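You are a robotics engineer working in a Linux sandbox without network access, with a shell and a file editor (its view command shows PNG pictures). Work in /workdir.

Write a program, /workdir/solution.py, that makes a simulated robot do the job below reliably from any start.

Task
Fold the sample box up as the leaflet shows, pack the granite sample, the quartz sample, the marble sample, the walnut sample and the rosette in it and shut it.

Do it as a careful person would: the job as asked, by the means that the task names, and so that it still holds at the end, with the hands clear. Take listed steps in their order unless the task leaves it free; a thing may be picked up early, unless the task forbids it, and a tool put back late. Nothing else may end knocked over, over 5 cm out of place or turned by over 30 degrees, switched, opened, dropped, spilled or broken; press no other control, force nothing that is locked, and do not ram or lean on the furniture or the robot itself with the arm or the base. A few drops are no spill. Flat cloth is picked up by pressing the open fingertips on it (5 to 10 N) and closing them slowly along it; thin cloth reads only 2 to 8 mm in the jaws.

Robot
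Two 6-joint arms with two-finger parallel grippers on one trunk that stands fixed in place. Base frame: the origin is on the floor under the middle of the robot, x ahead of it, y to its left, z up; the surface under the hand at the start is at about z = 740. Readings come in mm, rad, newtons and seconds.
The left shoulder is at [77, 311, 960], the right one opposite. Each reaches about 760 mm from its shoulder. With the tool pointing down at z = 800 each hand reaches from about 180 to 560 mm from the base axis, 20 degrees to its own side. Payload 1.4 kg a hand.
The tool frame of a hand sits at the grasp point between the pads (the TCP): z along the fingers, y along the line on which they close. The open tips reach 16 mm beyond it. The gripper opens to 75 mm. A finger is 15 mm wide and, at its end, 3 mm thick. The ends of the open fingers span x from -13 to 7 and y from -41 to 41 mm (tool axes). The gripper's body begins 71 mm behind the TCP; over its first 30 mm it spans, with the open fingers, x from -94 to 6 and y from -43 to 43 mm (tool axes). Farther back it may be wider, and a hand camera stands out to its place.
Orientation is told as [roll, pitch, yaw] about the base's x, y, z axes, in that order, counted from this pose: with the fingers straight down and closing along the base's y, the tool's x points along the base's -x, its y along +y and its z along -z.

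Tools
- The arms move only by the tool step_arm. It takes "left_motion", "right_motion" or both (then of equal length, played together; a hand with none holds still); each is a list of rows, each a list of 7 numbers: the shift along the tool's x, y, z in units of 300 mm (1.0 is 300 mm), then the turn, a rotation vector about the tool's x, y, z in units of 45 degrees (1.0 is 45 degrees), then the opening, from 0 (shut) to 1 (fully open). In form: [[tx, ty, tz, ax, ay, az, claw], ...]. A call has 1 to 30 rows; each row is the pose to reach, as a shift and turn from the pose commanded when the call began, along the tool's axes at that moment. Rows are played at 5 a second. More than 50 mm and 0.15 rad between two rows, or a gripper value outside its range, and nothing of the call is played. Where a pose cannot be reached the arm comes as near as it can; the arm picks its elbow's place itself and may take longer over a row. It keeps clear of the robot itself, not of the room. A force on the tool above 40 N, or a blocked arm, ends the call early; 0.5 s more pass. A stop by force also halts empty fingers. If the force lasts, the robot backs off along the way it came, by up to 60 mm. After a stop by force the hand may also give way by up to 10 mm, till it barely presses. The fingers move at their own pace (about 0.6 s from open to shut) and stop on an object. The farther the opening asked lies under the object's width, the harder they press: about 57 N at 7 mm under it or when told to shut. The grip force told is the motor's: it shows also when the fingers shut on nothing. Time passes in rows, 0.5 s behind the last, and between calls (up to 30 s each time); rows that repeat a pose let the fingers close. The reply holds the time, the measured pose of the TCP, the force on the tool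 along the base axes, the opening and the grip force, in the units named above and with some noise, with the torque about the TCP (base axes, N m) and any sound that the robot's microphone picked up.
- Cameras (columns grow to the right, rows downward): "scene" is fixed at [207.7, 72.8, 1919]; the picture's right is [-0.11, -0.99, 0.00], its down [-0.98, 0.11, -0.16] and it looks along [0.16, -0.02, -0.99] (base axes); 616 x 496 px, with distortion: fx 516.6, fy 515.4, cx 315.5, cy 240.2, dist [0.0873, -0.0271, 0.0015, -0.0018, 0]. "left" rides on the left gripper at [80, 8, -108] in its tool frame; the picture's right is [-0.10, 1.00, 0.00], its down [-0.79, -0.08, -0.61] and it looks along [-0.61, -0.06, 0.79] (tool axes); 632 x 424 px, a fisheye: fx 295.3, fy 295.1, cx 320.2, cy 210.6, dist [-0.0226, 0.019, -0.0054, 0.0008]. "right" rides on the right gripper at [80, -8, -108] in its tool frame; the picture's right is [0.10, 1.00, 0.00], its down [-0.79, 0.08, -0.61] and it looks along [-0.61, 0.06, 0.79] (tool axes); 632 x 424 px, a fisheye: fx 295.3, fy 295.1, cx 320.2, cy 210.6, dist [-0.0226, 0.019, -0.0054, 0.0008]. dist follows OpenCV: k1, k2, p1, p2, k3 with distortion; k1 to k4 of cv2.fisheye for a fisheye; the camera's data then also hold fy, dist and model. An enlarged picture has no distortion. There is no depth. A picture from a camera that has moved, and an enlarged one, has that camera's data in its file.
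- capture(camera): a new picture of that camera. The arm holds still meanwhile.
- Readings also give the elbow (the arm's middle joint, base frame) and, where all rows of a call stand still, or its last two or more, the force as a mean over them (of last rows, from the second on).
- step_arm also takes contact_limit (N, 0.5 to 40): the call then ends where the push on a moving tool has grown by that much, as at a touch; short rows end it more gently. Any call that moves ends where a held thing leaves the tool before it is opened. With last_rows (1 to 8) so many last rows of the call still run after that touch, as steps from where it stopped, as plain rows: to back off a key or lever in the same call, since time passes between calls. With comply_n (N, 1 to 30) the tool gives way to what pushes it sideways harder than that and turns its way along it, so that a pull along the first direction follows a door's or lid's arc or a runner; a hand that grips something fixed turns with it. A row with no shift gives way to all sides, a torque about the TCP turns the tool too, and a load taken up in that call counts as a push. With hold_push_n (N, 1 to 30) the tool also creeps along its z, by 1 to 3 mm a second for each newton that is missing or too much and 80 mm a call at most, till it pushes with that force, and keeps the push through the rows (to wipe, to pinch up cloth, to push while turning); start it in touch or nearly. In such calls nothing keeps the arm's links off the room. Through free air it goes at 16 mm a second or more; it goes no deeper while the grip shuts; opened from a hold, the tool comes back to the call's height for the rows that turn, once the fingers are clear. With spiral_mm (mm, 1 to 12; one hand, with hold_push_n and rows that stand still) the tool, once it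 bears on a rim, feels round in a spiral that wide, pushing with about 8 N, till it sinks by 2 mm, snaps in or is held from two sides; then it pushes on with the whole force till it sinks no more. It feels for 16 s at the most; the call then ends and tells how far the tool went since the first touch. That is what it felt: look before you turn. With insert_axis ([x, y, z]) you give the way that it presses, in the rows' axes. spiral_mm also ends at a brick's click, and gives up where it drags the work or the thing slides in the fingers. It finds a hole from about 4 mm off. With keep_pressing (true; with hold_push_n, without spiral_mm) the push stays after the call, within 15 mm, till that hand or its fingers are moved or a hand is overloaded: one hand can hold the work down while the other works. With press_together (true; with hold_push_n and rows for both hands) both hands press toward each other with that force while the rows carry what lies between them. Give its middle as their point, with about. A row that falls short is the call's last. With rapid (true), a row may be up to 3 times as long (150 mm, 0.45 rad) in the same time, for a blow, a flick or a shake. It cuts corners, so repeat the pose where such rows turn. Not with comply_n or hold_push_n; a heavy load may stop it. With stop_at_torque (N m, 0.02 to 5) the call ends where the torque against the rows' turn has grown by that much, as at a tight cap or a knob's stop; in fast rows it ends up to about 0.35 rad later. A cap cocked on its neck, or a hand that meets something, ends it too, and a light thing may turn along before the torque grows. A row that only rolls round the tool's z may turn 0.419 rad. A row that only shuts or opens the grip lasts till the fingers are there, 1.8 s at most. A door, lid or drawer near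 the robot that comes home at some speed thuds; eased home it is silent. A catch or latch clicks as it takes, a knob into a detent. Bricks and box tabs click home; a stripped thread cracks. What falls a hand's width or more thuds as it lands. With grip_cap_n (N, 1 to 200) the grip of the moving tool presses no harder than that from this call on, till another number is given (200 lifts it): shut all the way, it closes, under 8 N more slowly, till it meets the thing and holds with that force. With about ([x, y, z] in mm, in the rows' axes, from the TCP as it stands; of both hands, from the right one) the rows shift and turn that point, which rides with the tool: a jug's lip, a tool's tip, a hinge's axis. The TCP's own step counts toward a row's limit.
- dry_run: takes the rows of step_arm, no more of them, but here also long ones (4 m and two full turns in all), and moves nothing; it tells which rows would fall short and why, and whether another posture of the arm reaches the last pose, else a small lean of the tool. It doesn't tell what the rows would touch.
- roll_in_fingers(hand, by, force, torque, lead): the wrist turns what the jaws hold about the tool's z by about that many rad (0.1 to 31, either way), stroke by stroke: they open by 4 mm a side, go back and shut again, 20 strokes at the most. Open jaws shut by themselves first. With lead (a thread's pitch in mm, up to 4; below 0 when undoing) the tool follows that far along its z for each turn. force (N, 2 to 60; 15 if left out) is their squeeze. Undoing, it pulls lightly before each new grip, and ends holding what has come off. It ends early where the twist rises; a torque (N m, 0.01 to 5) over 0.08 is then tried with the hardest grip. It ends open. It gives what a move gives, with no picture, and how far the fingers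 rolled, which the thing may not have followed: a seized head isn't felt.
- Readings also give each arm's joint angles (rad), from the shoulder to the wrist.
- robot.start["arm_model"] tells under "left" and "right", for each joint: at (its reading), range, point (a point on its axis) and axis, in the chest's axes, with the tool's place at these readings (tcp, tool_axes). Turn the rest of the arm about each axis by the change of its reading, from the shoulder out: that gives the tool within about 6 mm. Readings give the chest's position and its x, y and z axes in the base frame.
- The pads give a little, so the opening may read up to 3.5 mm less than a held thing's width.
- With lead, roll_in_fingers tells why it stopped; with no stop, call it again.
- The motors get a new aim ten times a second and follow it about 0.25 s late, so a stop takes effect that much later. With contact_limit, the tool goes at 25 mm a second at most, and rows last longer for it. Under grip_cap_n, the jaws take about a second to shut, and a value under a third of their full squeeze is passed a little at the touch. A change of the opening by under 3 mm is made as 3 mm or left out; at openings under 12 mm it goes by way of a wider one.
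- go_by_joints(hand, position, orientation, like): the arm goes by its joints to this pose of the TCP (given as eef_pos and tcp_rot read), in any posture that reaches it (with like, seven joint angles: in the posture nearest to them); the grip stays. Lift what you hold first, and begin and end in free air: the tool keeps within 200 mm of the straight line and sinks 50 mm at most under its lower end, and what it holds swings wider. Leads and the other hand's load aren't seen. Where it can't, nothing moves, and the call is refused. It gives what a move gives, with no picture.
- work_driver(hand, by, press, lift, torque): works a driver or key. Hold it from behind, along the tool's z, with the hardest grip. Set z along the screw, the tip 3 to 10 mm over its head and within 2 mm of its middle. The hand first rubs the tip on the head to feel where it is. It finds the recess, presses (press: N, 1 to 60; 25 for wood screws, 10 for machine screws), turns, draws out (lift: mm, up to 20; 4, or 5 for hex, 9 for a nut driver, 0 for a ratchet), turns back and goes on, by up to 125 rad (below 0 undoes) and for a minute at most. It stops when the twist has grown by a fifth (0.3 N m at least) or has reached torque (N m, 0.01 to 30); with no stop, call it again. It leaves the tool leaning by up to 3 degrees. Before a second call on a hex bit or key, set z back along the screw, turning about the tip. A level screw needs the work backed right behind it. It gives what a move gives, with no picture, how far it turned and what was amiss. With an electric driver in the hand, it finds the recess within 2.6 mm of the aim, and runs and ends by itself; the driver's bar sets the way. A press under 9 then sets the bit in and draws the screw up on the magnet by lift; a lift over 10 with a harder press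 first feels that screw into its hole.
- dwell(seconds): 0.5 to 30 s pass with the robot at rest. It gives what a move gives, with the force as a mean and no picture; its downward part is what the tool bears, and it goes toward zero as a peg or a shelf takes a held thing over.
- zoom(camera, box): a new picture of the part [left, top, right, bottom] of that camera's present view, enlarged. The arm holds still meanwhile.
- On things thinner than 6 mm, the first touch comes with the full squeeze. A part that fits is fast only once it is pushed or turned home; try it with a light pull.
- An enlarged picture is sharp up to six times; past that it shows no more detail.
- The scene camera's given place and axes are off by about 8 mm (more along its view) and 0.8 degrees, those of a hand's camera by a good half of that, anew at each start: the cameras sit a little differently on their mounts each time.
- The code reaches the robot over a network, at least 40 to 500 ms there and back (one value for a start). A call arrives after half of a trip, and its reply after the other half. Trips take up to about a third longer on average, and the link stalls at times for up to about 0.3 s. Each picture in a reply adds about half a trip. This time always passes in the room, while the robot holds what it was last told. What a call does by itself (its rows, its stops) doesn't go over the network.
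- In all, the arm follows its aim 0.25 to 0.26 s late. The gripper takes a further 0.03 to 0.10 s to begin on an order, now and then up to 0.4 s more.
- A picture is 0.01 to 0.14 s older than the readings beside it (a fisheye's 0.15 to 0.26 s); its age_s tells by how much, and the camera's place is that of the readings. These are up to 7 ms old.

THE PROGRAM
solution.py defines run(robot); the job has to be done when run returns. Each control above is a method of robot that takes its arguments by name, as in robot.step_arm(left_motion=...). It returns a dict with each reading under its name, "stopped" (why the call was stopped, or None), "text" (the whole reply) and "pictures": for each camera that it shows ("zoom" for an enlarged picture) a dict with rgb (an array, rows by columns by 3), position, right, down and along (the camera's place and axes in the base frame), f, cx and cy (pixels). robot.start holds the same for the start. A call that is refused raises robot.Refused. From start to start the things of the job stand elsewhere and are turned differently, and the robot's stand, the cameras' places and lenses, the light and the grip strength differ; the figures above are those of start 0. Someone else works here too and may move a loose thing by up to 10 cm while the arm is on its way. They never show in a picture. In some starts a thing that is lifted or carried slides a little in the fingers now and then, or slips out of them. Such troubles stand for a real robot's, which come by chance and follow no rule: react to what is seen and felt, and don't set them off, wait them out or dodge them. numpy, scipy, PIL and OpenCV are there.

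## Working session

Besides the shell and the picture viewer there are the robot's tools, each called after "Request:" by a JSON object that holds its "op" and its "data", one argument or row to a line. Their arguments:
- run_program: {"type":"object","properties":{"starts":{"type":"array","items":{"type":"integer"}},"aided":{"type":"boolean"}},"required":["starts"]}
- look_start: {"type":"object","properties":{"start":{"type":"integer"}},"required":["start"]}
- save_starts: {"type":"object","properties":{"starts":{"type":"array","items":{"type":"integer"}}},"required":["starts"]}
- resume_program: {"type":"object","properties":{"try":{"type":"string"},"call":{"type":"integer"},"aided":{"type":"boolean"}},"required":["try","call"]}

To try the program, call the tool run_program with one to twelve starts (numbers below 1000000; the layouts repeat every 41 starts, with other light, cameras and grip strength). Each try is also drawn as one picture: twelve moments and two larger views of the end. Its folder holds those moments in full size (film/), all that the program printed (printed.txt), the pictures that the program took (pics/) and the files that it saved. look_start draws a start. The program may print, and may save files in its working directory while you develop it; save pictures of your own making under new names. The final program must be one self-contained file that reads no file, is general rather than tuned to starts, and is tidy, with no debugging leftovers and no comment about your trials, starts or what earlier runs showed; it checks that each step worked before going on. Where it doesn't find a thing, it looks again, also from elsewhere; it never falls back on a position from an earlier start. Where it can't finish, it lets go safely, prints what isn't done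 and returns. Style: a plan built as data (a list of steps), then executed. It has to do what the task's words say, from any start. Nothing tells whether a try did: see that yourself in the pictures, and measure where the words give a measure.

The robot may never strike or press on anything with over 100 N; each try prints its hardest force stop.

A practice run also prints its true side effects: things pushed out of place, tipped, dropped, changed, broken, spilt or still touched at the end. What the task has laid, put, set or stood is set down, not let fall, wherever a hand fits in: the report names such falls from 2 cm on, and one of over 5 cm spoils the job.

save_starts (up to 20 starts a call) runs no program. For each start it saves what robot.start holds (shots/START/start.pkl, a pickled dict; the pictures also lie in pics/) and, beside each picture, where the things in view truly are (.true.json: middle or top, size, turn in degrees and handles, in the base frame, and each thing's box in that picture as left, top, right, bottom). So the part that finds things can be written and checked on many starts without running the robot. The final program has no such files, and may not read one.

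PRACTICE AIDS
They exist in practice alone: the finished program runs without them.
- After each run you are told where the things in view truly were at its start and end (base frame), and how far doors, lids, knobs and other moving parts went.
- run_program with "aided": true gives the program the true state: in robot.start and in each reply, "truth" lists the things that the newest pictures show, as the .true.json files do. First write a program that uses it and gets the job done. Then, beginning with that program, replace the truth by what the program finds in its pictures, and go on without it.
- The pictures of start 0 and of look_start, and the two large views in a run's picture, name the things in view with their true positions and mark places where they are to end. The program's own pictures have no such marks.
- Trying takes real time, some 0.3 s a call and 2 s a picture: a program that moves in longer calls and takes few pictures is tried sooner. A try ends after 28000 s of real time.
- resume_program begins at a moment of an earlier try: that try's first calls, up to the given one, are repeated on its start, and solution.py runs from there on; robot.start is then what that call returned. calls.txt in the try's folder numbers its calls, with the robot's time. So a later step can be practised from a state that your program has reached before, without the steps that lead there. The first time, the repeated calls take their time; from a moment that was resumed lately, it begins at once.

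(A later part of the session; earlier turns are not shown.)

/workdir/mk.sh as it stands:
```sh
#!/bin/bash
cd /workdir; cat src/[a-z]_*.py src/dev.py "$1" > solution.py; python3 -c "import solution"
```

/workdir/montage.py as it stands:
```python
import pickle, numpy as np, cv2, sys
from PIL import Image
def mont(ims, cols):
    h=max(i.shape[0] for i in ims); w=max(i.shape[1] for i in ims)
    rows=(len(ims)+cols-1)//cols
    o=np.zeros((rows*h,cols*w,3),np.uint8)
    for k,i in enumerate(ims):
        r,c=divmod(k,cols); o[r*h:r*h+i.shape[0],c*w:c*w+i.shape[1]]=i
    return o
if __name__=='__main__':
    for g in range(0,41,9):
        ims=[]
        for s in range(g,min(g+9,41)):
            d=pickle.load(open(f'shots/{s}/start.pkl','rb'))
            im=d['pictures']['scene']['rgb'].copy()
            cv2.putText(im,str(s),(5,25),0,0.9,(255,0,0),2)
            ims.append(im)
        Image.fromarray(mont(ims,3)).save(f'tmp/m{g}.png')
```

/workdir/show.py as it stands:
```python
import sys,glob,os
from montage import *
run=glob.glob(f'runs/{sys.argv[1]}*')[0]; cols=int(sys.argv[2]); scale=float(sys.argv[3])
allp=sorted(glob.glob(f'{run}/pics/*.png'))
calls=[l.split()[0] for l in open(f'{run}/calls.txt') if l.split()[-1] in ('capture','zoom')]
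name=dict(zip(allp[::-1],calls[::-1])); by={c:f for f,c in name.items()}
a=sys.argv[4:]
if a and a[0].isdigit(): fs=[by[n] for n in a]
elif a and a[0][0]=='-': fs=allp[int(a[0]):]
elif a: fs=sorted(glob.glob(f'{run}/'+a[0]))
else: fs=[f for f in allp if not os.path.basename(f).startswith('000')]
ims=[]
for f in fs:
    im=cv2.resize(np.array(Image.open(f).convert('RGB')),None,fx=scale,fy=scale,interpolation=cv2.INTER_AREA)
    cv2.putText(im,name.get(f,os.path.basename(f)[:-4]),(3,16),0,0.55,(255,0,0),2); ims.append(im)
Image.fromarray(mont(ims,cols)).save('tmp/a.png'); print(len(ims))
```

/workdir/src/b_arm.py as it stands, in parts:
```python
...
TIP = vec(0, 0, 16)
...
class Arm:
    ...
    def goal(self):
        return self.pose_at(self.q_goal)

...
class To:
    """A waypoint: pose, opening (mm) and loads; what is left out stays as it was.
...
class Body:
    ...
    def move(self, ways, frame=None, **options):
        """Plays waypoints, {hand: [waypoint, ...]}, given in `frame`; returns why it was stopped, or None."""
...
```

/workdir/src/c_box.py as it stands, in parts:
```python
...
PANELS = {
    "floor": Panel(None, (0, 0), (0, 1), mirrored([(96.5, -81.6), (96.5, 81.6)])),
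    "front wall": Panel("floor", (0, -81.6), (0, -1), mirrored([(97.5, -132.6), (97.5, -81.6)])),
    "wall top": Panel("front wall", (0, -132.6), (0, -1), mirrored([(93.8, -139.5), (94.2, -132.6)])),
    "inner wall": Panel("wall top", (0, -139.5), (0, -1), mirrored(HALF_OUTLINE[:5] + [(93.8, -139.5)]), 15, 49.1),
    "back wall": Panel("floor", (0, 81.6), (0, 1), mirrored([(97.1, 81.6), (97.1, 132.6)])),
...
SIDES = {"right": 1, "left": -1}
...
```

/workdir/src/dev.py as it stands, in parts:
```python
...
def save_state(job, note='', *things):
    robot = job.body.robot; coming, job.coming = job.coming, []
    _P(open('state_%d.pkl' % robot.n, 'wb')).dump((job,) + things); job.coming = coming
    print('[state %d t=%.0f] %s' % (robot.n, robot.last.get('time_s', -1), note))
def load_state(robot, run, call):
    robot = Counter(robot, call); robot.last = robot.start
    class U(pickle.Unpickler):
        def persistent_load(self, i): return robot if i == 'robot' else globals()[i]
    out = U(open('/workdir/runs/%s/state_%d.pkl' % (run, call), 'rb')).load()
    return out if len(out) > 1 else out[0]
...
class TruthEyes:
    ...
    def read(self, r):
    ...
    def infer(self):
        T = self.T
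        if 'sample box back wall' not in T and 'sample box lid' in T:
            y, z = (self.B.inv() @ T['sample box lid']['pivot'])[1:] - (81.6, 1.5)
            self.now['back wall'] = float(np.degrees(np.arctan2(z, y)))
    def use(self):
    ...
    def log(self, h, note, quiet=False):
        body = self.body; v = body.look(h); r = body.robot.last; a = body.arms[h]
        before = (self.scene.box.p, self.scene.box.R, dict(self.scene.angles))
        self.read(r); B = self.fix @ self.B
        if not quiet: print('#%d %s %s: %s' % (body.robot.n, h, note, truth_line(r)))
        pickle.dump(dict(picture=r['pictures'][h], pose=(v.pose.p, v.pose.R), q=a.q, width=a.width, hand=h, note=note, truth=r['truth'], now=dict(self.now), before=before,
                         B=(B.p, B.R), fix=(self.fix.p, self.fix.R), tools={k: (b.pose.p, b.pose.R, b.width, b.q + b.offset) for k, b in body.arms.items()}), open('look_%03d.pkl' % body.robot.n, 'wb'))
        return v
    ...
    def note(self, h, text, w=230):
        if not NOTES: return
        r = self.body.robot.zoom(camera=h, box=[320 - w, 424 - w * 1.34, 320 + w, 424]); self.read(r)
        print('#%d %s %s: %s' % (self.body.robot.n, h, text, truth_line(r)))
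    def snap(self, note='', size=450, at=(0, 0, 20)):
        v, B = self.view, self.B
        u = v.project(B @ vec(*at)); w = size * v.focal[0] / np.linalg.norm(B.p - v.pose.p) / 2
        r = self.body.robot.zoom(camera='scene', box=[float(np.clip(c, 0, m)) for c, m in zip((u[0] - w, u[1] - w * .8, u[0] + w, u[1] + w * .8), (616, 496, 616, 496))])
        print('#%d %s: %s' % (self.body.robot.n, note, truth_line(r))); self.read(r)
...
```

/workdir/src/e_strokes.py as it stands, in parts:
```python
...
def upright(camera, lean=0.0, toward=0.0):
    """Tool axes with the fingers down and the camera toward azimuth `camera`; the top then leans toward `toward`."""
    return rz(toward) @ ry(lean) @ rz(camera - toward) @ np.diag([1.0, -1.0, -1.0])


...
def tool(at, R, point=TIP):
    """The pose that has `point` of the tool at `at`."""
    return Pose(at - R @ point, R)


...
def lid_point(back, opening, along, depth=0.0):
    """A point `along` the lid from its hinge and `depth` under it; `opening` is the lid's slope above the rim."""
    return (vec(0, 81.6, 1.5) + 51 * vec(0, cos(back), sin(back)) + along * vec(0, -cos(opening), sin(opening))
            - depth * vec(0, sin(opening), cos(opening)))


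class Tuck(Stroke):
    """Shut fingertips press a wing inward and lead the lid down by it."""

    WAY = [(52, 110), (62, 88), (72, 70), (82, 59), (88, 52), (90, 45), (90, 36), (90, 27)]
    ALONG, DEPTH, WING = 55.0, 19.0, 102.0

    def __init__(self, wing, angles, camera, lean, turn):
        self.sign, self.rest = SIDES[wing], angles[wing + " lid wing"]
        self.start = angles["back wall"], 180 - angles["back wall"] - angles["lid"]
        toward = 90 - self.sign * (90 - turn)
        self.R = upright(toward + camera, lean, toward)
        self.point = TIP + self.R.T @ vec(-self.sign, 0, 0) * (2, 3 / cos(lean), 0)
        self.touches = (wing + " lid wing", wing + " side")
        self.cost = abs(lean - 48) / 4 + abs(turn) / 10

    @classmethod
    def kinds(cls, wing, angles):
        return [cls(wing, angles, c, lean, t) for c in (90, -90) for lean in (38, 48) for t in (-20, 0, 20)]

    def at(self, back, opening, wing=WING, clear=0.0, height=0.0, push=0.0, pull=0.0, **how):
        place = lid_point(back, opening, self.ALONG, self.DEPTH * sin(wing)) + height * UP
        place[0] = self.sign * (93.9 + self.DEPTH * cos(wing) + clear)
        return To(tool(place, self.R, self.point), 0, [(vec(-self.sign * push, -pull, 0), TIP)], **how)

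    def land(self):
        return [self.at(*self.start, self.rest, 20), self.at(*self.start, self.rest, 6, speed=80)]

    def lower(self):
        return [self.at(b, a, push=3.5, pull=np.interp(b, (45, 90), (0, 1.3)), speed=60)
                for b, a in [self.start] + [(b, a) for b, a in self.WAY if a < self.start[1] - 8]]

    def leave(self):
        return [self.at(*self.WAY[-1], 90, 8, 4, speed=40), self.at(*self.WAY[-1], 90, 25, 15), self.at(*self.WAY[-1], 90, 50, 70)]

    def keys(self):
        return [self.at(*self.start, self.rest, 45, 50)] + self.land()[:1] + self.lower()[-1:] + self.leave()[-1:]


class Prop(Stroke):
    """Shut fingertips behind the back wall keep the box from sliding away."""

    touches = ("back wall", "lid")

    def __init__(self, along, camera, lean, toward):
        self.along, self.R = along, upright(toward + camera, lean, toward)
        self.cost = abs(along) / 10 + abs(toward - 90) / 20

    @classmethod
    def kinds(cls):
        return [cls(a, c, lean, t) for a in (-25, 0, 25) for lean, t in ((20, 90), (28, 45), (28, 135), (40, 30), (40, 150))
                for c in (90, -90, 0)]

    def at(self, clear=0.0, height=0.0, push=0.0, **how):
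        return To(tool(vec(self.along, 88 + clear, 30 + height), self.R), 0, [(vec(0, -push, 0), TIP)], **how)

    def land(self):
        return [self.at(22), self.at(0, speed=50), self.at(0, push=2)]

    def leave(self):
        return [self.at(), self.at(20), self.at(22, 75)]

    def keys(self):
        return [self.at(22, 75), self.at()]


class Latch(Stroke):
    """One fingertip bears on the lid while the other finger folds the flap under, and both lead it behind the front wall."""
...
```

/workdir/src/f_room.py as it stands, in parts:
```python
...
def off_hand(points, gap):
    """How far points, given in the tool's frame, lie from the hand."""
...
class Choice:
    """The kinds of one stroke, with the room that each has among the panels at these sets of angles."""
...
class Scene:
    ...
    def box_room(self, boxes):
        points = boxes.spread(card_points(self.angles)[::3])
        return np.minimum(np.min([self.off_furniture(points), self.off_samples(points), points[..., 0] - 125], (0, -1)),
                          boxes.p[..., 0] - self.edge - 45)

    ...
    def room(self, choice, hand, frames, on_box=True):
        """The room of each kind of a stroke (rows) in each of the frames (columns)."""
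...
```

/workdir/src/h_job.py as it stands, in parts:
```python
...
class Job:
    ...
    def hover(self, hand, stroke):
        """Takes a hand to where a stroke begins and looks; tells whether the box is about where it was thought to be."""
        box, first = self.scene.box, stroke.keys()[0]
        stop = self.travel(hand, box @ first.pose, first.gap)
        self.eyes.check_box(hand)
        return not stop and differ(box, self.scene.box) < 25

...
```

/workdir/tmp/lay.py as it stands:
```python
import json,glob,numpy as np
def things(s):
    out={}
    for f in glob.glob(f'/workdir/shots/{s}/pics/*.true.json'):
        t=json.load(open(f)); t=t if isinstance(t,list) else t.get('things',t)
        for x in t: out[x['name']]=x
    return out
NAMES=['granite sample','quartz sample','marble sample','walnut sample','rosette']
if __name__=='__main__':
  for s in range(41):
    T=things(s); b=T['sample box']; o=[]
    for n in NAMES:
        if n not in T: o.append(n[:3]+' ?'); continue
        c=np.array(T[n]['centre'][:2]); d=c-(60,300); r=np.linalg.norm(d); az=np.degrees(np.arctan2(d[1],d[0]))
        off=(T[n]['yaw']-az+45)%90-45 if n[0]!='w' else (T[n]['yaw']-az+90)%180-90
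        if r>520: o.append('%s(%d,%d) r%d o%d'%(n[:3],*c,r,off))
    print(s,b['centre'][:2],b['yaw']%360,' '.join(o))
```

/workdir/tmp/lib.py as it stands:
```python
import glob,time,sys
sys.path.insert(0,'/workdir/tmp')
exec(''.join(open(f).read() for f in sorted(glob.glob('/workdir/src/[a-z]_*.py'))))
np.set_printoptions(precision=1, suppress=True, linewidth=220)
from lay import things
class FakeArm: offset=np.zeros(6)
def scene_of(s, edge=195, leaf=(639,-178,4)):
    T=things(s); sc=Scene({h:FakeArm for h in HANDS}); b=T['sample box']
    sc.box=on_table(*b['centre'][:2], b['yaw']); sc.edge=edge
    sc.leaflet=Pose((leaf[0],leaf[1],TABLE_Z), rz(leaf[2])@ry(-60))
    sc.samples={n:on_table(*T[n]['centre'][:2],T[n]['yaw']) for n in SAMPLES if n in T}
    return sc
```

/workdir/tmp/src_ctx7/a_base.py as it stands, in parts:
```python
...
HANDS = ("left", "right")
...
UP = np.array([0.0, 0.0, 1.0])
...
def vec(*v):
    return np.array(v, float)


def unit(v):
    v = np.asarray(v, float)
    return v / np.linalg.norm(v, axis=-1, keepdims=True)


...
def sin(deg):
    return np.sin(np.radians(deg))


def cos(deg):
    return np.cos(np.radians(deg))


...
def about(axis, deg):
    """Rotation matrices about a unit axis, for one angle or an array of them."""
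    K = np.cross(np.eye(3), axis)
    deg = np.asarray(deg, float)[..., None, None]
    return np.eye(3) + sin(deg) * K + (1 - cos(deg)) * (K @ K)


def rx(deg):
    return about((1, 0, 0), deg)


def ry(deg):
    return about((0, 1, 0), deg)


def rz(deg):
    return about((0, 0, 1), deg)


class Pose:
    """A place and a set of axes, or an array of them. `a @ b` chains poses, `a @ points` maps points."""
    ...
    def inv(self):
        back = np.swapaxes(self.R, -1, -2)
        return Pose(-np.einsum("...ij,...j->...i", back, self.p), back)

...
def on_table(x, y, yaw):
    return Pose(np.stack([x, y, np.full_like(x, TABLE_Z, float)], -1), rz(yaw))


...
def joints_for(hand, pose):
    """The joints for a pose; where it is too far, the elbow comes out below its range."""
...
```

```bash
cd /workdir && cp src/e_strokes.py tmp/e_strokes_ctx10.py && python3 - <<'E'
s=open('src/e_strokes.py').read()
a=s.index('class Tuck(Stroke):'); b=s.index('class Prop(Stroke):')
new='''class Tuck(Stroke):
    """The upper finger swings the lid up from behind; the lower one comes round the lid's edge and folds the wing
    under. The jaws then squeeze lid and wing, draw the back wall upright and lead the wing into the box."""

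    ALONG, GRIP, END, SQUEEZE = 80.0, 62.0, 28.0, 15
    touches = ("back wall", "lid", "lid flap", "right lid wing", "left lid wing")

    def __init__(self, wing, angles, lean, turn):
        self.sign, self.start = SIDES[wing], (angles["back wall"], 180 - angles["back wall"] - angles["lid"])
        self.out = rz(turn) @ ry(lean) @ UP
        self.ahead = unit(np.cross(self.out, np.cross((0, -1, 0), self.out)))
        along = rx(-self.GRIP) @ vec(0, -1, 0)
        self.twist = np.degrees(np.arctan2(np.cross(self.ahead, self.out) @ along, self.ahead @ along))
        jaws = unit(np.cross(along, self.out))
        self.gap = 23.7 / np.hypot(*jaws[1:])
        self.inset = 13 - self.gap * jaws[0]
        self.cost = abs(lean - 52) / 4 + abs(turn - 12) / 5

    @classmethod
    def kinds(cls, wing, angles):
        return [cls(wing, angles, lean, turn) for lean in (44, 52, 60) for turn in (-8, 2, 12, 22)]

    def at(self, back, opening, gap, inset=18.0, clear=0.0, away=(0, 0, 0), push=0.0, pull=0.0, **how):
        camera = about(self.out, -self.twist * np.interp(opening, (self.GRIP, 95), (1, 0))) @ self.ahead
        R = rx(max(self.GRIP - opening, 0)) @ np.c_[camera, np.cross(camera, self.out), -self.out]
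        spread = gap or self.gap
        finger = np.array([(x, y, -z) for z in np.arange(0, 36.0) for x in (6, -6 - z) for y in (0, 3 + z / 5.6)]) @ R.T
        normal = rx(-opening) @ UP
        sunk = (finger @ normal)[finger[:, 0] < max(inset, 10) + 1.5].min()
        place = lid_point(back, opening, self.ALONG, sunk - 1.5 - clear) + vec(92.4 - inset, 0, 0) + away
        pose = tool(place, R, vec(0, spread / 2, 16))
        hinge = pose.inv() @ (lid_point(back, opening, 0) + vec(80, 0, 0))
        flip, mirror = vec(self.sign, 1, 1), vec(1, self.sign, 1)
        loads = [(vec(-self.sign * push, 0, 0), TIP), (pull * vec(0, -1, -1), hinge * mirror)]
        return To(Pose(pose.p * flip, pose.R * np.outer(flip, mirror)), gap, loads, **how)

    def land(self):
        return [self.at(*self.start, 55, clear=12, away=(35, 0, 0)), self.at(*self.start, 55, clear=12, speed=80)]

    def swing(self):
        way = np.linspace(self.start, (68, self.GRIP), 9)
        return [self.at(back, opening, np.interp(opening, (self.GRIP, 90), (self.gap + 16, 55)),
                        np.interp(opening, (self.GRIP, 90), (10, 18)), speed=80) for back, opening in way]

    def fold(self):
        return self.at(68, self.GRIP, self.gap + 4, self.inset, push=4, speed=25)

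    def held(self, back, opening):
        return self.at(back, opening, 0, self.inset, push=5, pull=np.interp(back, (68, 90), (0.3, 1.2)), speed=40)

    def lower(self):
        return [self.held(90, opening) for opening in np.linspace(self.GRIP, self.END, 5)]

    def leave(self):
        loose = 88, self.END, self.gap + 10, self.inset
        return [self.at(*loose, rows=3), self.at(*loose, away=(32, 0, 10), speed=50), self.at(*loose, away=(60, 0, 50))]

    def keys(self):
        return [self.at(*self.start, 55, clear=12, away=(50, 0, 45)), self.land()[-1], self.swing()[4], self.fold(),
                self.lower()[-1], self.leave()[-1]]


'''
open('src/e_strokes.py','w').write(s[:a]+new+s[b:])
E
cat > tmp/t12.py <<'E'
exec(open('/workdir/tmp/lib.py').read())
sc=scene_of(39); sc.samples={}
sc.angles.update({'right side':89,'left side':89,'front wall':90,'wall top':82,'inner wall':98,'back wall':44,'lid':-1,'lid flap':70,'right lid wing':63,'left lid wing':63,
 'right front ear':90,'left front ear':90,'right back ear':80,'left back ear':80})
sc.box=on_table(364,-29,264)
for w in SIDES:
    K=Tuck.kinds(w,sc.angles); c=Choice(K,sc.angles)
    print(w,'clear',c.clear); print(sc.room(c,w,sc.box[None])[:,0])
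t=Tuck('right',sc.angles,52,12); print(t.twist,t.gap,t.inset)
for (b,o),to in list(zip(np.linspace(t.start,(68,62),9),t.swing()))+[((68,62),t.fold())]+[((90,o),k) for o,k in zip(np.linspace(62,28,5),t.lower())]:
    A={**sc.angles,'back wall':b,'lid':180-b-o}; P=fold(A); g=to.gap or t.gap
    d=lambda n:off_hand(to.pose.inv()@(P[n]@PANELS[n].points),g).min()
    H=lid_point(b,o,0); M=np.array([(1,0,0),(0,-cos(o),sin(o)),(0,sin(o),cos(o))])
    print('%.0f %.0f gap %.0f'%(b,o,g),'A',M@(to.pose@vec(0,g/2,16)-H)-(92.4,0,0),'B',M@(to.pose@vec(0,-g/2,16)-H)-(92.4,0,0),'wing %.0f lid %.0f side %.0f'%(d('right lid wing'),d('lid'),d('right side')), 'q',joints_for('right',sc.box@to.pose))
xs=np.arange(320,481,40); 
for yaw in (240,255,270,285,300):
    for y in (-60,0,60):
        B=on_table(xs,np.full(len(xs),y),np.full(len(xs),yaw))
        r=[ (sc.room(c,w,B)-c.cost[:,None]).max(0) for w in SIDES for c in [Choice(Tuck.kinds(w,sc.angles),sc.angles)]]
        A={**sc.angles,'back wall':86,'lid':66,'right lid wing':88,'left lid wing':88}
        L=Choice(Latch.kinds(A),A)
        print(yaw,y,np.min(r,0).round(),'latch',np.max([sc.room(L,h,B) for h in HANDS],(0,1)).round(),'box',sc.box_room(B).round())
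E
python3 tmp/t12.py
```

```text
right clear [75.4 75.4 81.8 90.9 73.2 78.8 78.1 83.8 65.6 74.1 75.6 76. ]
[ 25.    8.8 -48.7 -77.4  25.   15.9 -51.4 -85.4  24.7  11.5 -56.2 -94.9]
left clear [75.4 75.4 81.8 90.9 73.2 78.8 78.1 83.8 65.6 74.1 75.6 76. ]
[ -48.2  -80.6 -113.7 -145.5  -39.4  -77.8 -117.3 -154.8  -30.8  -76.4 -123.1 -165.8]
51.26447418058902 27.194018200578203 26.335090021945057
44 137 gap 55 A [-18.   80.   21.4] B [16.3 50.7 52.8] wing 3 lid 2 side 101 q [  1.9  88.3   6.9  83.2 -51.8   0.8]
47 128 gap 55 A [-18.   80.   18.3] B [16.3 46.  44.5] wing 2 lid 3 side 88 q [  2.1  86.6  12.2  84.7 -51.8   1.1]
50 118 gap 55 A [-18.   80.   14.7] B [16.3 42.1 35.1] wing 1 lid 3 side 72 q [  2.3  73.8  36.7  74.2 -51.8   1.5]
53 109 gap 55 A [-18.   80.   10.8] B [16.3 39.3 24.7] wing 2 lid 2 side 57 q [  2.6  65.7  50.5  68.2 -51.9   1.9]
56 100 gap 55 A [-18.   80.    7.8] B [16.3 37.6 14.9] wing 3 lid 2 side 41 q [  2.9  59.6  60.9  63.6 -51.9   2.4]
59 90 gap 55 A [-18.   80.    7.4] B [17.  38.1  0.3] wing 5 lid 3 side 33 q [  2.8  54.4  70.8  58.9 -51.9   9.8]
62 81 gap 51 A [-15.4  80.    6.5] B [ 16.6  48.5 -17.8] wing 6 lid 4 side 33 q [  2.2  49.2  81.6  54.  -51.8  23.5]
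65 71 gap 47 A [-12.7  80.    4.9] B [ 14.5  63.6 -29.9] wing 6 lid 4 side 32 q [  1.8  44.4  91.7  49.3 -51.8  37.3]
68 62 gap 43 A [-10.   80.    2.9] B [ 11.2  80.  -34.8] wing 3 lid 5 side 32 q [  1.5  40.2 101.   44.6 -51.8  51.4]
68 62 gap 31 A [-26.3  80.    2.9] B [-11.   80.  -24.3] wing 1 lid 5 side 28 q [  4.2  40.4  99.9  42.  -52.   55.8]
90 62 gap 27 A [-26.3  80.    2.9] B [-13.   80.  -20.8] wing 4 lid 5 side 32 q [  4.8  36.7 105.3  39.5 -52.   56.8]
90 54 gap 27 A [-26.3  80.    2.9] B [-13.   80.  -20.8] wing 4 lid 5 side 29 q [  5.5  31.2 115.2  26.  -50.3  57.7]
90 45 gap 27 A [-26.3  80.    2.9] B [-13.   80.  -20.8] wing 4 lid 5 side 26 q [  6.3  26.9 124.4  12.4 -48.4  58.3]
90 36 gap 27 A [-26.3  80.    2.9] B [-13.   80.  -20.8] wing 4 lid 5 side 20 q [  7.1  24.1 132.8  -1.7 -46.4  58.5]
90 28 gap 27 A [-26.3  80.    2.9] B [-13.   80.  -20.8] wing 4 lid 5 side 15 q [  8.   23.1 140.5 -16.4 -44.2  58.2]
240 -60 [-141. -187. -236. -287. -342.] latch [22. 25. 25. 25. 25.] box [60. 86. 61. 27. -8.]
240 0 [-130. -175. -223. -274. -328.] latch [22. 25. 25. 25. 25.] box [ 60.  86.  58.  23. -12.]
240 60 [-121. -166. -214. -265. -318.] latch [22. 25. 25. 25. 25.] box [ 60.  86.  54.  19. -14.]
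255 -60 [ -47.  -88. -132. -178. -228.] latch [12. 25. 25. 25. 25.] box [ 68.  91.  57.  22. -12.]
255 0 [ -50.  -91. -135. -181. -231.] latch [12. 25. 25. 25. 25.] box [ 68.  88.  53.  18. -13.]
255 60 [ -55.  -96. -140. -186. -236.] latch [12. 25. 25. 25. 25.] box [68. 96. 62. 30. -2.]
270 -60 [  11.    9.  -55.  -94. -136.] latch [ 4. 25. 25. 25. 25.] box [ 80. 100.  66.  31.  -3.]
270 0 [  17.    7.  -39.  -78. -120.] latch [ 4. 25. 25. 25. 25.] box [ 80. 101.  66.  31.  -3.]
270 60 [  11.    3.  -55.  -94. -136.] latch [ 4. 25. 25. 25. 25.] box [ 80. 100.  66.  31.  -2.]
285 -60 [ -55.  -96. -140. -186. -236.] latch [12. 25. 25. 25. 25.] box [ 68.  93.  59.  24. -10.]
285 0 [ -50.  -91. -135. -181. -231.] latch [12. 25. 25. 25. 25.] box [ 68.  90.  55.  21. -14.]
285 60 [ -47.  -88. -132. -178. -228.] latch [12. 25. 25. 25. 25.] box [ 68.  86.  52.  17. -10.]
300 -60 [-121. -166. -214. -265. -318.] latch [22. 25. 25. 25. 25.] box [ 60.  86.  55.  21. -14.]
300 0 [-130. -175. -223. -274. -328.] latch [22. 25. 25. 25. 25.] box [ 60.  86.  52.  17. -11.]
300 60 [-141. -187. -236. -287. -342.] latch [22. 25. 25. 25. 25.] box [60. 86. 75. 45. 15.]
```

```bash
cd /workdir && python3 - <<'E'
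s=open('src/e_strokes.py').read()
s=s.replace('''        self.out = rz(turn) @ ry(lean) @ UP
        self.ahead = unit(np.cross(self.out, np.cross((0, -1, 0), self.out)))
        along = rx(-self.GRIP) @ vec(0, -1, 0)
        self.twist = np.degrees(np.arctan2(np.cross(self.ahead, self.out) @ along, self.ahead @ along))
        jaws = unit(np.cross(along, self.out))
''','''        self.lean, self.turn = lean, turn
        along = rz(-turn) @ rx(-self.GRIP) @ vec(0, -1, 0)
        self.twist = np.degrees(np.arctan2(along @ ry(lean - 90) @ UP, -along[1]))
        jaws = unit(np.cross(rz(turn) @ along, rz(turn) @ ry(lean) @ UP))
''')
s=s.replace('''        camera = about(self.out, -self.twist * np.interp(opening, (self.GRIP, 95), (1, 0))) @ self.ahead
        R = rx(max(self.GRIP - opening, 0)) @ np.c_[camera, np.cross(camera, self.out), -self.out]
''','''        twist = np.interp(opening, (self.GRIP, 95), (self.twist, 0))
        turn, along = (np.interp(opening, (80, 135), ends) for ends in ((self.turn, min(self.turn, -10)), (self.ALONG, 50)))
        R = rx(max(self.GRIP - opening, 0)) @ rz(turn) @ ry(self.lean) @ upright(-90 - twist)
''')
s=s.replace("place = lid_point(back, opening, self.ALONG, sunk - 1.5 - clear)","place = lid_point(back, opening, along, sunk - 1.5 - clear)")
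s=s.replace("clear=12, away=(50, 0, 45))","clear=12, away=(50, -15, 45))")
open('src/e_strokes.py','w').write(s)
E
python3 tmp/t12.py
```

```text
right clear [75.4 75.4 81.8 90.9 73.2 78.8 78.1 83.8 65.6 74.1 75.6 76. ]
[25. 25. 25. 25. 25. 25. 25. 25. 25. 25. 25. 25.]
left clear [75.4 75.4 81.8 90.9 73.2 78.8 78.1 83.8 65.6 74.1 75.6 76. ]
[ 25.   25.   10.9 -39.   25.   25.   21.  -38.8  25.   25.   25.  -41.7]
58.719999034945296 27.194018200578203 26.335090021945057
44 137 gap 55 A [-18.   50.   27.9] B [15.3 16.1 55.6] wing 2 lid 4 side 73 q [  1.5  56.9  84.5  17.5 -48.7  27.1]
47 128 gap 55 A [-18.   54.   24.4] B [15.6 17.2 47.5] wing 4 lid 1 side 81 q [  1.6  55.9  81.8  24.5 -49.7  23. ]
50 118 gap 55 A [-18.   59.1  20.4] B [15.8 20.  39.2] wing 2 lid 2 side 75 q [  1.8  55.2  78.4  32.6 -50.7  17.6]
53 109 gap 55 A [-18.   64.3  15.4] B [15.9 23.3 29.7] wing 2 lid 3 side 64 q [  2.1  54.1  76.4  39.8 -51.3  12.3]
56 100 gap 55 A [-18.   69.4  10.2] B [15.8 27.  19.8] wing 2 lid 1 side 49 q [  2.6  52.7  75.7  45.9 -51.8   7.2]
59 90 gap 55 A [-18.   74.5   7.5] B [16.3 31.6  4. ] wing 4 lid 3 side 27 q [  2.7  51.3  77.2  50.5 -52.   10. ]
62 81 gap 51 A [-15.4  79.6   6.7] B [ 16.9  46.2 -14.6] wing 6 lid 4 side 33 q [  2.4  49.4  80.9  54.  -51.9  20. ]
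65 71 gap 47 A [-12.7  80.    5.1] B [ 15.   62.3 -28.7] wing 6 lid 4 side 32 q [  1.8  44.7  91.1  49.6 -51.8  35.3]
68 62 gap 43 A [-10.   80.    2.9] B [ 11.2  80.  -34.8] wing 3 lid 5 side 32 q [  1.5  40.2 101.   44.6 -51.8  51.4]
68 62 gap 31 A [-26.3  80.    2.9] B [-11.   80.  -24.3] wing 1 lid 5 side 28 q [  4.2  40.4  99.9  42.  -52.   55.8]
90 62 gap 27 A [-26.3  80.    2.9] B [-13.   80.  -20.8] wing 4 lid 5 side 32 q [  4.8  36.7 105.3  39.5 -52.   56.8]
90 54 gap 27 A [-26.3  80.    2.9] B [-13.   80.  -20.8] wing 4 lid 5 side 29 q [  5.5  31.2 115.2  26.  -50.3  57.7]
90 45 gap 27 A [-26.3  80.    2.9] B [-13.   80.  -20.8] wing 4 lid 5 side 26 q [  6.3  26.9 124.4  12.4 -48.4  58.3]
90 36 gap 27 A [-26.3  80.    2.9] B [-13.   80.  -20.8] wing 4 lid 5 side 20 q [  7.1  24.1 132.8  -1.7 -46.4  58.5]
90 28 gap 27 A [-26.3  80.    2.9] B [-13.   80.  -20.8] wing 4 lid 5 side 15 q [  8.   23.1 140.5 -16.4 -44.2  58.2]
240 -60 [ -88. -131. -177. -226. -277.] latch [22. 25. 25. 25. 25.] box [60. 86. 61. 27. -8.]
240 0 [ -79. -120. -165. -212. -263.] latch [22. 25. 25. 25. 25.] box [ 60.  86.  58.  23. -12.]
240 60 [ -71. -113. -158. -206. -257.] latch [22. 25. 25. 25. 25.] box [ 60.  86.  54.  19. -14.]
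255 -60 [   8.  -43.  -83. -126. -172.] latch [12. 25. 25. 25. 25.] box [ 68.  91.  57.  22. -12.]
255 0 [   8.  -41.  -82. -125. -171.] latch [12. 25. 25. 25. 25.] box [ 68.  88.  53.  18. -13.]
255 60 [   8.  -48.  -88. -132. -178.] latch [12. 25. 25. 25. 25.] box [68. 96. 62. 30. -2.]
270 -60 [ 25.  25.  -5. -45. -85.] latch [ 4. 25. 25. 25. 25.] box [ 80. 100.  66.  31.  -3.]
270 0 [ 25.  25.  -3. -37. -77.] latch [ 4. 25. 25. 25. 25.] box [ 80. 101.  66.  31.  -3.]
270 60 [ 25.  23. -12. -45. -85.] latch [ 4. 25. 25. 25. 25.] box [ 80. 100.  66.  31.  -2.]
285 -60 [   8.  -48.  -88. -132. -178.] latch [12. 25. 25. 25. 25.] box [ 68.  93.  59.  24. -10.]
285 0 [   8.  -41.  -82. -125. -171.] latch [12. 25. 25. 25. 25.] box [ 68.  90.  55.  21. -14.]
285 60 [   8.  -43.  -83. -126. -172.] latch [12. 25. 25. 25. 25.] box [ 68.  86.  52.  17. -10.]
300 -60 [ -71. -113. -158. -206. -257.] latch [22. 25. 25. 25. 25.] box [ 60.  86.  55.  21. -14.]
300 0 [ -79. -120. -165. -212. -263.] latch [22. 25. 25. 25. 25.] box [ 60.  86.  52.  17. -11.]
300 60 [ -88. -131. -177. -226. -277.] latch [22. 25. 25. 25. 25.] box [60. 86. 75. 45. 15.]
```

```bash
cd /workdir && cat > exp/e41.py <<'E'
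def run(robot):
    job = load_state(robot, '073_start39', 547)
    sc = job.scene
    T = {h: Tuck(h, sc.angles, 52, 2) for h in HANDS}
    for h, t in T.items():
        print(h, sc.room(Choice([t], sc.angles), h, sc.box[None]))
        job.hover(h, t)
    def N(text):
        job.eyes.snap(text, 380, (0, 60, 80))
        b = sc.box; a = job.eyes.now; job.eyes.infer(); op = 180 - a['back wall'] - a['lid']
        H = lid_point(a['back wall'], op, 0); M = np.array([(1, 0, 0), (0, -cos(op), sin(op)), (0, sin(op), cos(op))])
        print('      op %.0f' % op, *[(h[0], M @ (b.inv() @ (job.arms[h].pose @ vec(0, T[h].sign * job.arms[h].width / 2, 16)) - H), round(job.arms[h].width, 1), round(job.arms[h].grip),
              (b.inv() @ job.arms[h].pose.p - b.inv() @ job.arms[h].goal.p)) for h in HANDS])
    def go(ways, cap=200):
        job.body.move({h: ways(t) + [To(rows=2)] for h, t in T.items()}, sc.box, grip_cap_n=cap)
    go(lambda t: t.land()); N('landed')
    go(lambda t: t.swing()[:4]); N('s1')
    go(lambda t: t.swing()[4:7]); N('s2')
    go(lambda t: t.swing()[7:]); N('s3')
    save_state(job, 'swung', T)
    go(lambda t: [t.fold()]); N('fold')
    go(lambda t: [To(gap=0)], 15); N('squeeze')
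    for h in HANDS: job.eyes.note(h, 'sq')
    for k in range(5):
        go(lambda t: t.lower()[k:k + 1], 15); N('lower %d' % k)
    save_state(job, 'lowered', T)
    go(lambda t: t.leave()); N('left')
    job.eyes.log('left', 'after'); job.eyes.log('right', 'after'); job.eyes.use()
    save_state(job, 'end')
E
./mk.sh exp/e41.py
```

```text
(no output)
```

Request:
{"op": "resume_program", "data": {
  "try": "073_start39",
  "call": 547,
  "aided": true
}}

```text
start 39: the program ran to its end; ended at 1250 s after 32 calls; force stops 0; side effects: none; picture: runs/077_start39/film.png
truly, at the start (base frame, mm): sample box middle [420.0, -113.0, 741.0], turned -165.0 degrees; granite sample middle [377.0, 186.0, 750.0], turned 70.0 degrees; sample box inside top [420.0, -114.0, 743.0], turned -165.0 degrees; quartz sample middle [477.0, 130.0, 750.0], turned -102.0 degrees; marble sample middle [259.0, 308.0, 750.0], turned 135.0 degrees; walnut sample middle [607.0, 226.0, 749.0], turned -94.0 degrees; rosette middle [506.0, 245.0, 750.0], turned -142.0 degrees; sample box right front ear middle [275.0, -39.0, 741.0], turned to -0.0 degrees (shut 90.0, open 0.0); sample box inner wall middle [378.0, 47.0, 741.0], turned to -0.0 degrees (shut 90.0, open 0.0); sample box right side middle [301.0, -143.0, 741.0], turned to 0.0 degrees (shut 90.0, open 0.0); sample box front wall middle [393.0, -9.0, 741.0], turned to -0.0 degrees (shut 90.0, open 0.0); sample box wall top middle [386.0, 19.0, 741.0], turned to -0.0 degrees (shut 90.0, open 0.0); sample box left front ear middle [511.0, 22.0, 741.0], turned to -0.0 degrees (shut 90.0, open 0.0); sample box right back ear middle [328.0, -246.0, 741.0], turned to 0.0 degrees (shut 90.0, open 0.0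); sample box back wall middle [447.0, -216.0, 741.0], turned to -0.0 degrees (shut 90.0, open 0.0); sample box left side middle [538.0, -82.0, 741.0], turned to 0.0 degrees (shut 90.0, open 0.0)
truly, at the end (base frame, mm): sample box middle [343.0, -26.0, 741.0], turned -97.0 degrees; granite sample middle [385.0, 26.0, 753.0], turned -8.0 degrees; sample box inside top [345.0, -26.0, 743.0], turned -97.0 degrees; quartz sample middle [376.0, -34.0, 753.0], turned -98.0 degrees; marble sample middle [368.0, -89.0, 753.0], turned -8.0 degrees; walnut sample middle [323.0, 21.0, 752.0], turned -98.0 degrees; rosette middle [310.0, -64.0, 753.0], turned -98.0 degrees; sample box right lid wing middle [431.0, -128.0, 865.0], turned to 94.4 degrees (shut 90.0, open 0.0); sample box left lid wing middle [454.0, 51.0, 865.0], turned to 95.8 degrees (shut 90.0, open 0.0); sample box left side middle [355.0, 71.0, 767.0], turned to 88.8 degrees (shut 90.0, open 0.0); sample box right side middle [330.0, -122.0, 767.0], turned to 88.8 degrees (shut 90.0, open 0.0); sample box right back ear middle [413.0, -104.0, 768.0], turned to 86.7 degrees (shut 90.0, open 0.0); sample box left back ear middle [431.0, 32.0, 768.0], turned to 86.7 degrees (shut 90.0, open 0.0); sample box left front ear middle [274.0, 52.0, 768.0], turned to 89.6 degrees (shut 90.0, open 0.0); sample box right front ear middle [256.0, -83.0, 768.0], turned to 89.6 degrees (shut 90.0, open 0.0); sample box lid middle [461.0, -41.0, 860.0], turned to 28.0 degrees (shut 90.0, open 0.0)
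truly, parts that move: sample box right front ear turns from 90 (shut) to 0 (open) degrees: -0 at the start, -0 to 89.6 on the way, 89.6 at the end; sample box inner wall turns from 90 (shut) to 0 (open) degrees: -0 at the start, -0 to 97.8 on the way, 97.8 at the end; sample box right side turns from 90 (shut) to 0 (open) degrees: 0 at the start, 0 to 88.8 on the way, 88.8 at the end; sample box front wall turns from 90 (shut) to 0 (open) degrees: -0 at the start, -0 to 89.5 on the way, 89.5 at the end; sample box wall top turns from 90 (shut) to 0 (open) degrees: -0 at the start, -0 to 81.3 on the way, 81.3 at the end; sample box left front ear turns from 90 (shut) to 0 (open) degrees: -0 at the start, -0 to 89.6 on the way, 89.6 at the end; sample box right back ear turns from 90 (shut) to 0 (open) degrees: 0 at the start, 0 to 90.1 on the way, 86.7 at the end; sample box back wall turns from 90 (shut) to 0 (open) degrees: -0 at the start, -0 to 90.5 on the way, 90.5 at the end
y264 t0 LW=124 RW=116 LID=10 RBE=90 LBE=90 RS=89 LS=89 FLAP=70 BW=90
      op 80 ('l', array([-68.2,  70.7,   0.5]), 28.0, 2, array([2. , 4.2, 1.7])) ('r', array([71.5, 69. ,  0.7]), 29.8, 1, array([ 1.5,  3.8, -0.4]))
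#563 squeeze: box [362, -29, 742] y264 t0 LW=154 RW=146 LID=14 RBE=90 LBE=90 RS=89 LS=89 FLAP=70 BW=90
      op 75 ('l', array([-68.4,  70.2,  -0.2]), 14.9, 8, array([4.3, 3.5, 2.8])) ('r', array([71.7, 68.1, -0.7]), 15.4, 10, array([-0.8,  3.3,  0.5]))
#564 left sq: box [362, -29, 741] y264 t0 LW=157 RW=150 LID=15 RBE=90 LBE=90 RS=89 LS=89 FLAP=70 BW=90
#565 right sq: box [362, -29, 741] y264 t0 LW=157 RW=151 LID=15 RBE=90 LBE=90 RS=89 LS=89 FLAP=70 BW=90
#567 lower 0: box [344, -27, 741] y263 t0 LW=160 RW=157 LID=24 RBE=90 LBE=90 RS=89 LS=89 FLAP=70 BW=90
      op 66 ('l', array([-67.9,  76.8, -15.9]), 10.6, 16, array([ 4.9, -4.5, -4.7])) ('r', array([ 72.6,  75.7, -18.9]), 10.4, 13, array([-0.2, -6.7, -6.8]))
#569 lower 1: box [343, -26, 741] y263 t0 LW=160 RW=158 LID=32 RBE=90 LBE=90 RS=89 LS=89 FLAP=70 BW=90
      op 58 ('l', array([-68.7,  79.8, -16. ]), 10.6, 15, array([ 4.1, -5.2, -2.5])) ('r', array([ 72. ,  79.4, -19.2]), 10.3, 13, array([-0.8, -7.6, -4.5]))
#571 lower 2: box [343, -26, 741] y263 t0 LW=160 RW=158 LID=41 RS=89 LS=89 RBE=90 LBE=90 FLAP=70 BW=90
      op 48 ('l', array([-68.8,  83. , -14.2]), 10.4, 14, array([ 4. , -6.1, -0.5])) ('r', array([ 72.4,  83.1, -17.3]), 10.2, 12, array([-0.3, -8.3, -2.4]))
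#573 lower 3: box [342, -26, 741] y263 t0 LW=160 RW=158 RS=89 LS=89 LID=50 RBE=90 LBE=90 FLAP=70 RFE=90
      op 39 ('l', array([-68.9,  85.5, -12. ]), 10.4, 14, array([ 3.7, -6.7,  1. ])) ('r', array([ 72. ,  86.3, -15. ]), 10.2, 12, array([-0.6, -9.1, -0.7]))
#575 lower 4: box [342, -26, 741] y263 t0 LW=160 RW=158 RS=89 LS=89 LID=61 RBE=90 LBE=90 RFE=90 FLAP=70
      op 29 ('l', array([-69.1,  87.4,  -9.1]), 10.4, 14, array([ 3.5, -8.1,  0.6])) ('r', array([ 71.9,  88.9, -11.2]), 10.0, 12, array([ -0.6, -10.2,  -0.5]))
[state 575 t=-1] lowered
#577 left: box [343, -26, 741] y263 t0 RW=94 LW=96 LS=89 RS=89 RBE=87 LBE=87 RFE=90 LID=28 FLAP=70
      op 98 ('l', array([-129.2,   88.6, -107. ]), 35.8, 0, array([0.6, 2.9, 2.4])) ('r', array([ 131.4,   85.9, -107.5]), 35.3, 0, array([1.4, 2.1, 0. ]))
#578 left after: box [343, -26, 741] y263 t0 RW=94 LW=96 LS=89 RS=89 RBE=87 LBE=87 LFE=90 RFE=90 LID=28
#579 right after: box [343, -26, 741] y263 t0 RW=94 LW=96 LS=89 RS=89 RBE=87 LBE=87 LFE=90 RFE=90 LID=28
[state 579 t=-1] end
```

```bash
cd /workdir && cat pr.sh; head -22 runs/077_start39/printed.txt | cut -c1-230; python3 show.py 077 4 0.6 -16
```

```text
#!/bin/bash
sed 's/array//g; s/[LR]S=.. *//g; s/[LR][BF]E=.. *//g; s/WT=.. *//; s/IW=.. *//; s/FW=.. *//' /workdir/runs/$1_*/printed.txt | cut -c1-${2:-170}
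left [[25.]]
right [[25.]]
#553 landed: box [364, -29, 741] y264 t0 LW=64 RW=63 LBE=86 RBE=85 BW=44 FLAP=70 RS=89
      op 137 ('l', array([-74.3,  54.2,  40.6]), 55.9, 0, array([-0.3,  3.6,  2.3])) ('r', array([77.8, 53. , 40.9]), 55.1, 0, array([3.4, 3. , 1.2]))
#555 s1: box [364, -29, 741] y264 t0 RW=63 LW=64 LBE=87 RBE=87 BW=63 FLAP=70 RS=89 LS=89
      op 116 ('l', array([-73.7,  63. ,  18.8]), 55.9, 0, array([ 0.3,  0.4, -2.5])) ('r', array([77. , 62.7, 19.2]), 55.1, 0, array([ 2.7,  0.6, -3. ]))
#557 s2: box [364, -29, 741] y264 t0 LW=64 RW=63 RBE=89 LBE=89 LID=2 RS=89 LS=89 BW=84 FLAP=70
      op 94 ('l', array([-75.2,  74.9,   8.8]), 49.9, 0, array([2. , 2.5, 0.3])) ('r', array([78.6, 71. ,  8.9]), 52.0, 0, array([ 2.1,  1.8, -4. ]))
#559 s3: box [364, -29, 741] y264 t0 RW=85 LW=85 LBE=90 RBE=90 LID=10 RS=89 LS=89 FLAP=70 BW=90
      op 79 ('l', array([-82.8,  68.8,   3. ]), 41.0, 1, array([-0.3,  5.7, -0.1])) ('r', array([84. , 68.5,  3. ]), 43.2, 1, array([ 1.8,  4.7, -1. ]))
[state 559 t=-1] swung
#561 fold: box [362, -29, 741] y264 t0 LW=124 RW=116 LID=10 RBE=90 LBE=90 RS=89 LS=89 FLAP=70 BW=90
      op 80 ('l', array([-68.2,  70.7,   0.5]), 28.0, 2, array([2. , 4.2, 1.7])) ('r', array([71.5, 69. ,  0.7]), 29.8, 1, array([ 1.5,  3.8, -0.4]))
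#563 squeeze: box [362, -29, 742] y264 t0 LW=154 RW=146 LID=14 RBE=90 LBE=90 RS=89 LS=89 FLAP=70 BW=90
      op 75 ('l', array([-68.4,  70.2,  -0.2]), 14.9, 8, array([4.3, 3.5, 2.8])) ('r', array([71.7, 68.1, -0.7]), 15.4, 10, array([-0.8,  3.3,  0.5]))
#564 left sq: box [362, -29, 741] y264 t0 LW=157 RW=150 LID=15 RBE=90 LBE=90 RS=89 LS=89 FLAP=70 BW=90
#565 right sq: box [362, -29, 741] y264 t0 LW=157 RW=151 LID=15 RBE=90 LBE=90 RS=89 LS=89 FLAP=70 BW=90
#567 lower 0: box [344, -27, 741] y263 t0 LW=160 RW=157 LID=24 RBE=90 LBE=90 RS=89 LS=89 FLAP=70 BW=90
      op 66 ('l', array([-67.9,  76.8, -15.9]), 10.6, 16, array([ 4.9, -4.5, -4.7])) ('r', array([ 72.6,  75.7, -18.9]), 10.4, 13, array([-0.2, -6.7, -6.8]))
#569 lower 1: box [343, -26, 741] y263 t0 LW=160 RW=158 LID=32 RBE=90 LBE=90 RS=89 LS=89 FLAP=70 BW=90
      op 58 ('l', array([-68.7,  79.8, -16. ]), 10.6, 15, array([ 4.1, -5.2, -2.5])) ('r', array([ 72. ,  79.4, -19.2]), 10.3, 13, array([-0.8, -7.6, -4.5]))
#571 lower 2: box [343, -26, 741] y263 t0 LW=160 RW=158 LID=41 RS=89 LS=89 RBE=90 LBE=90 FLAP=70 BW=90
16
```

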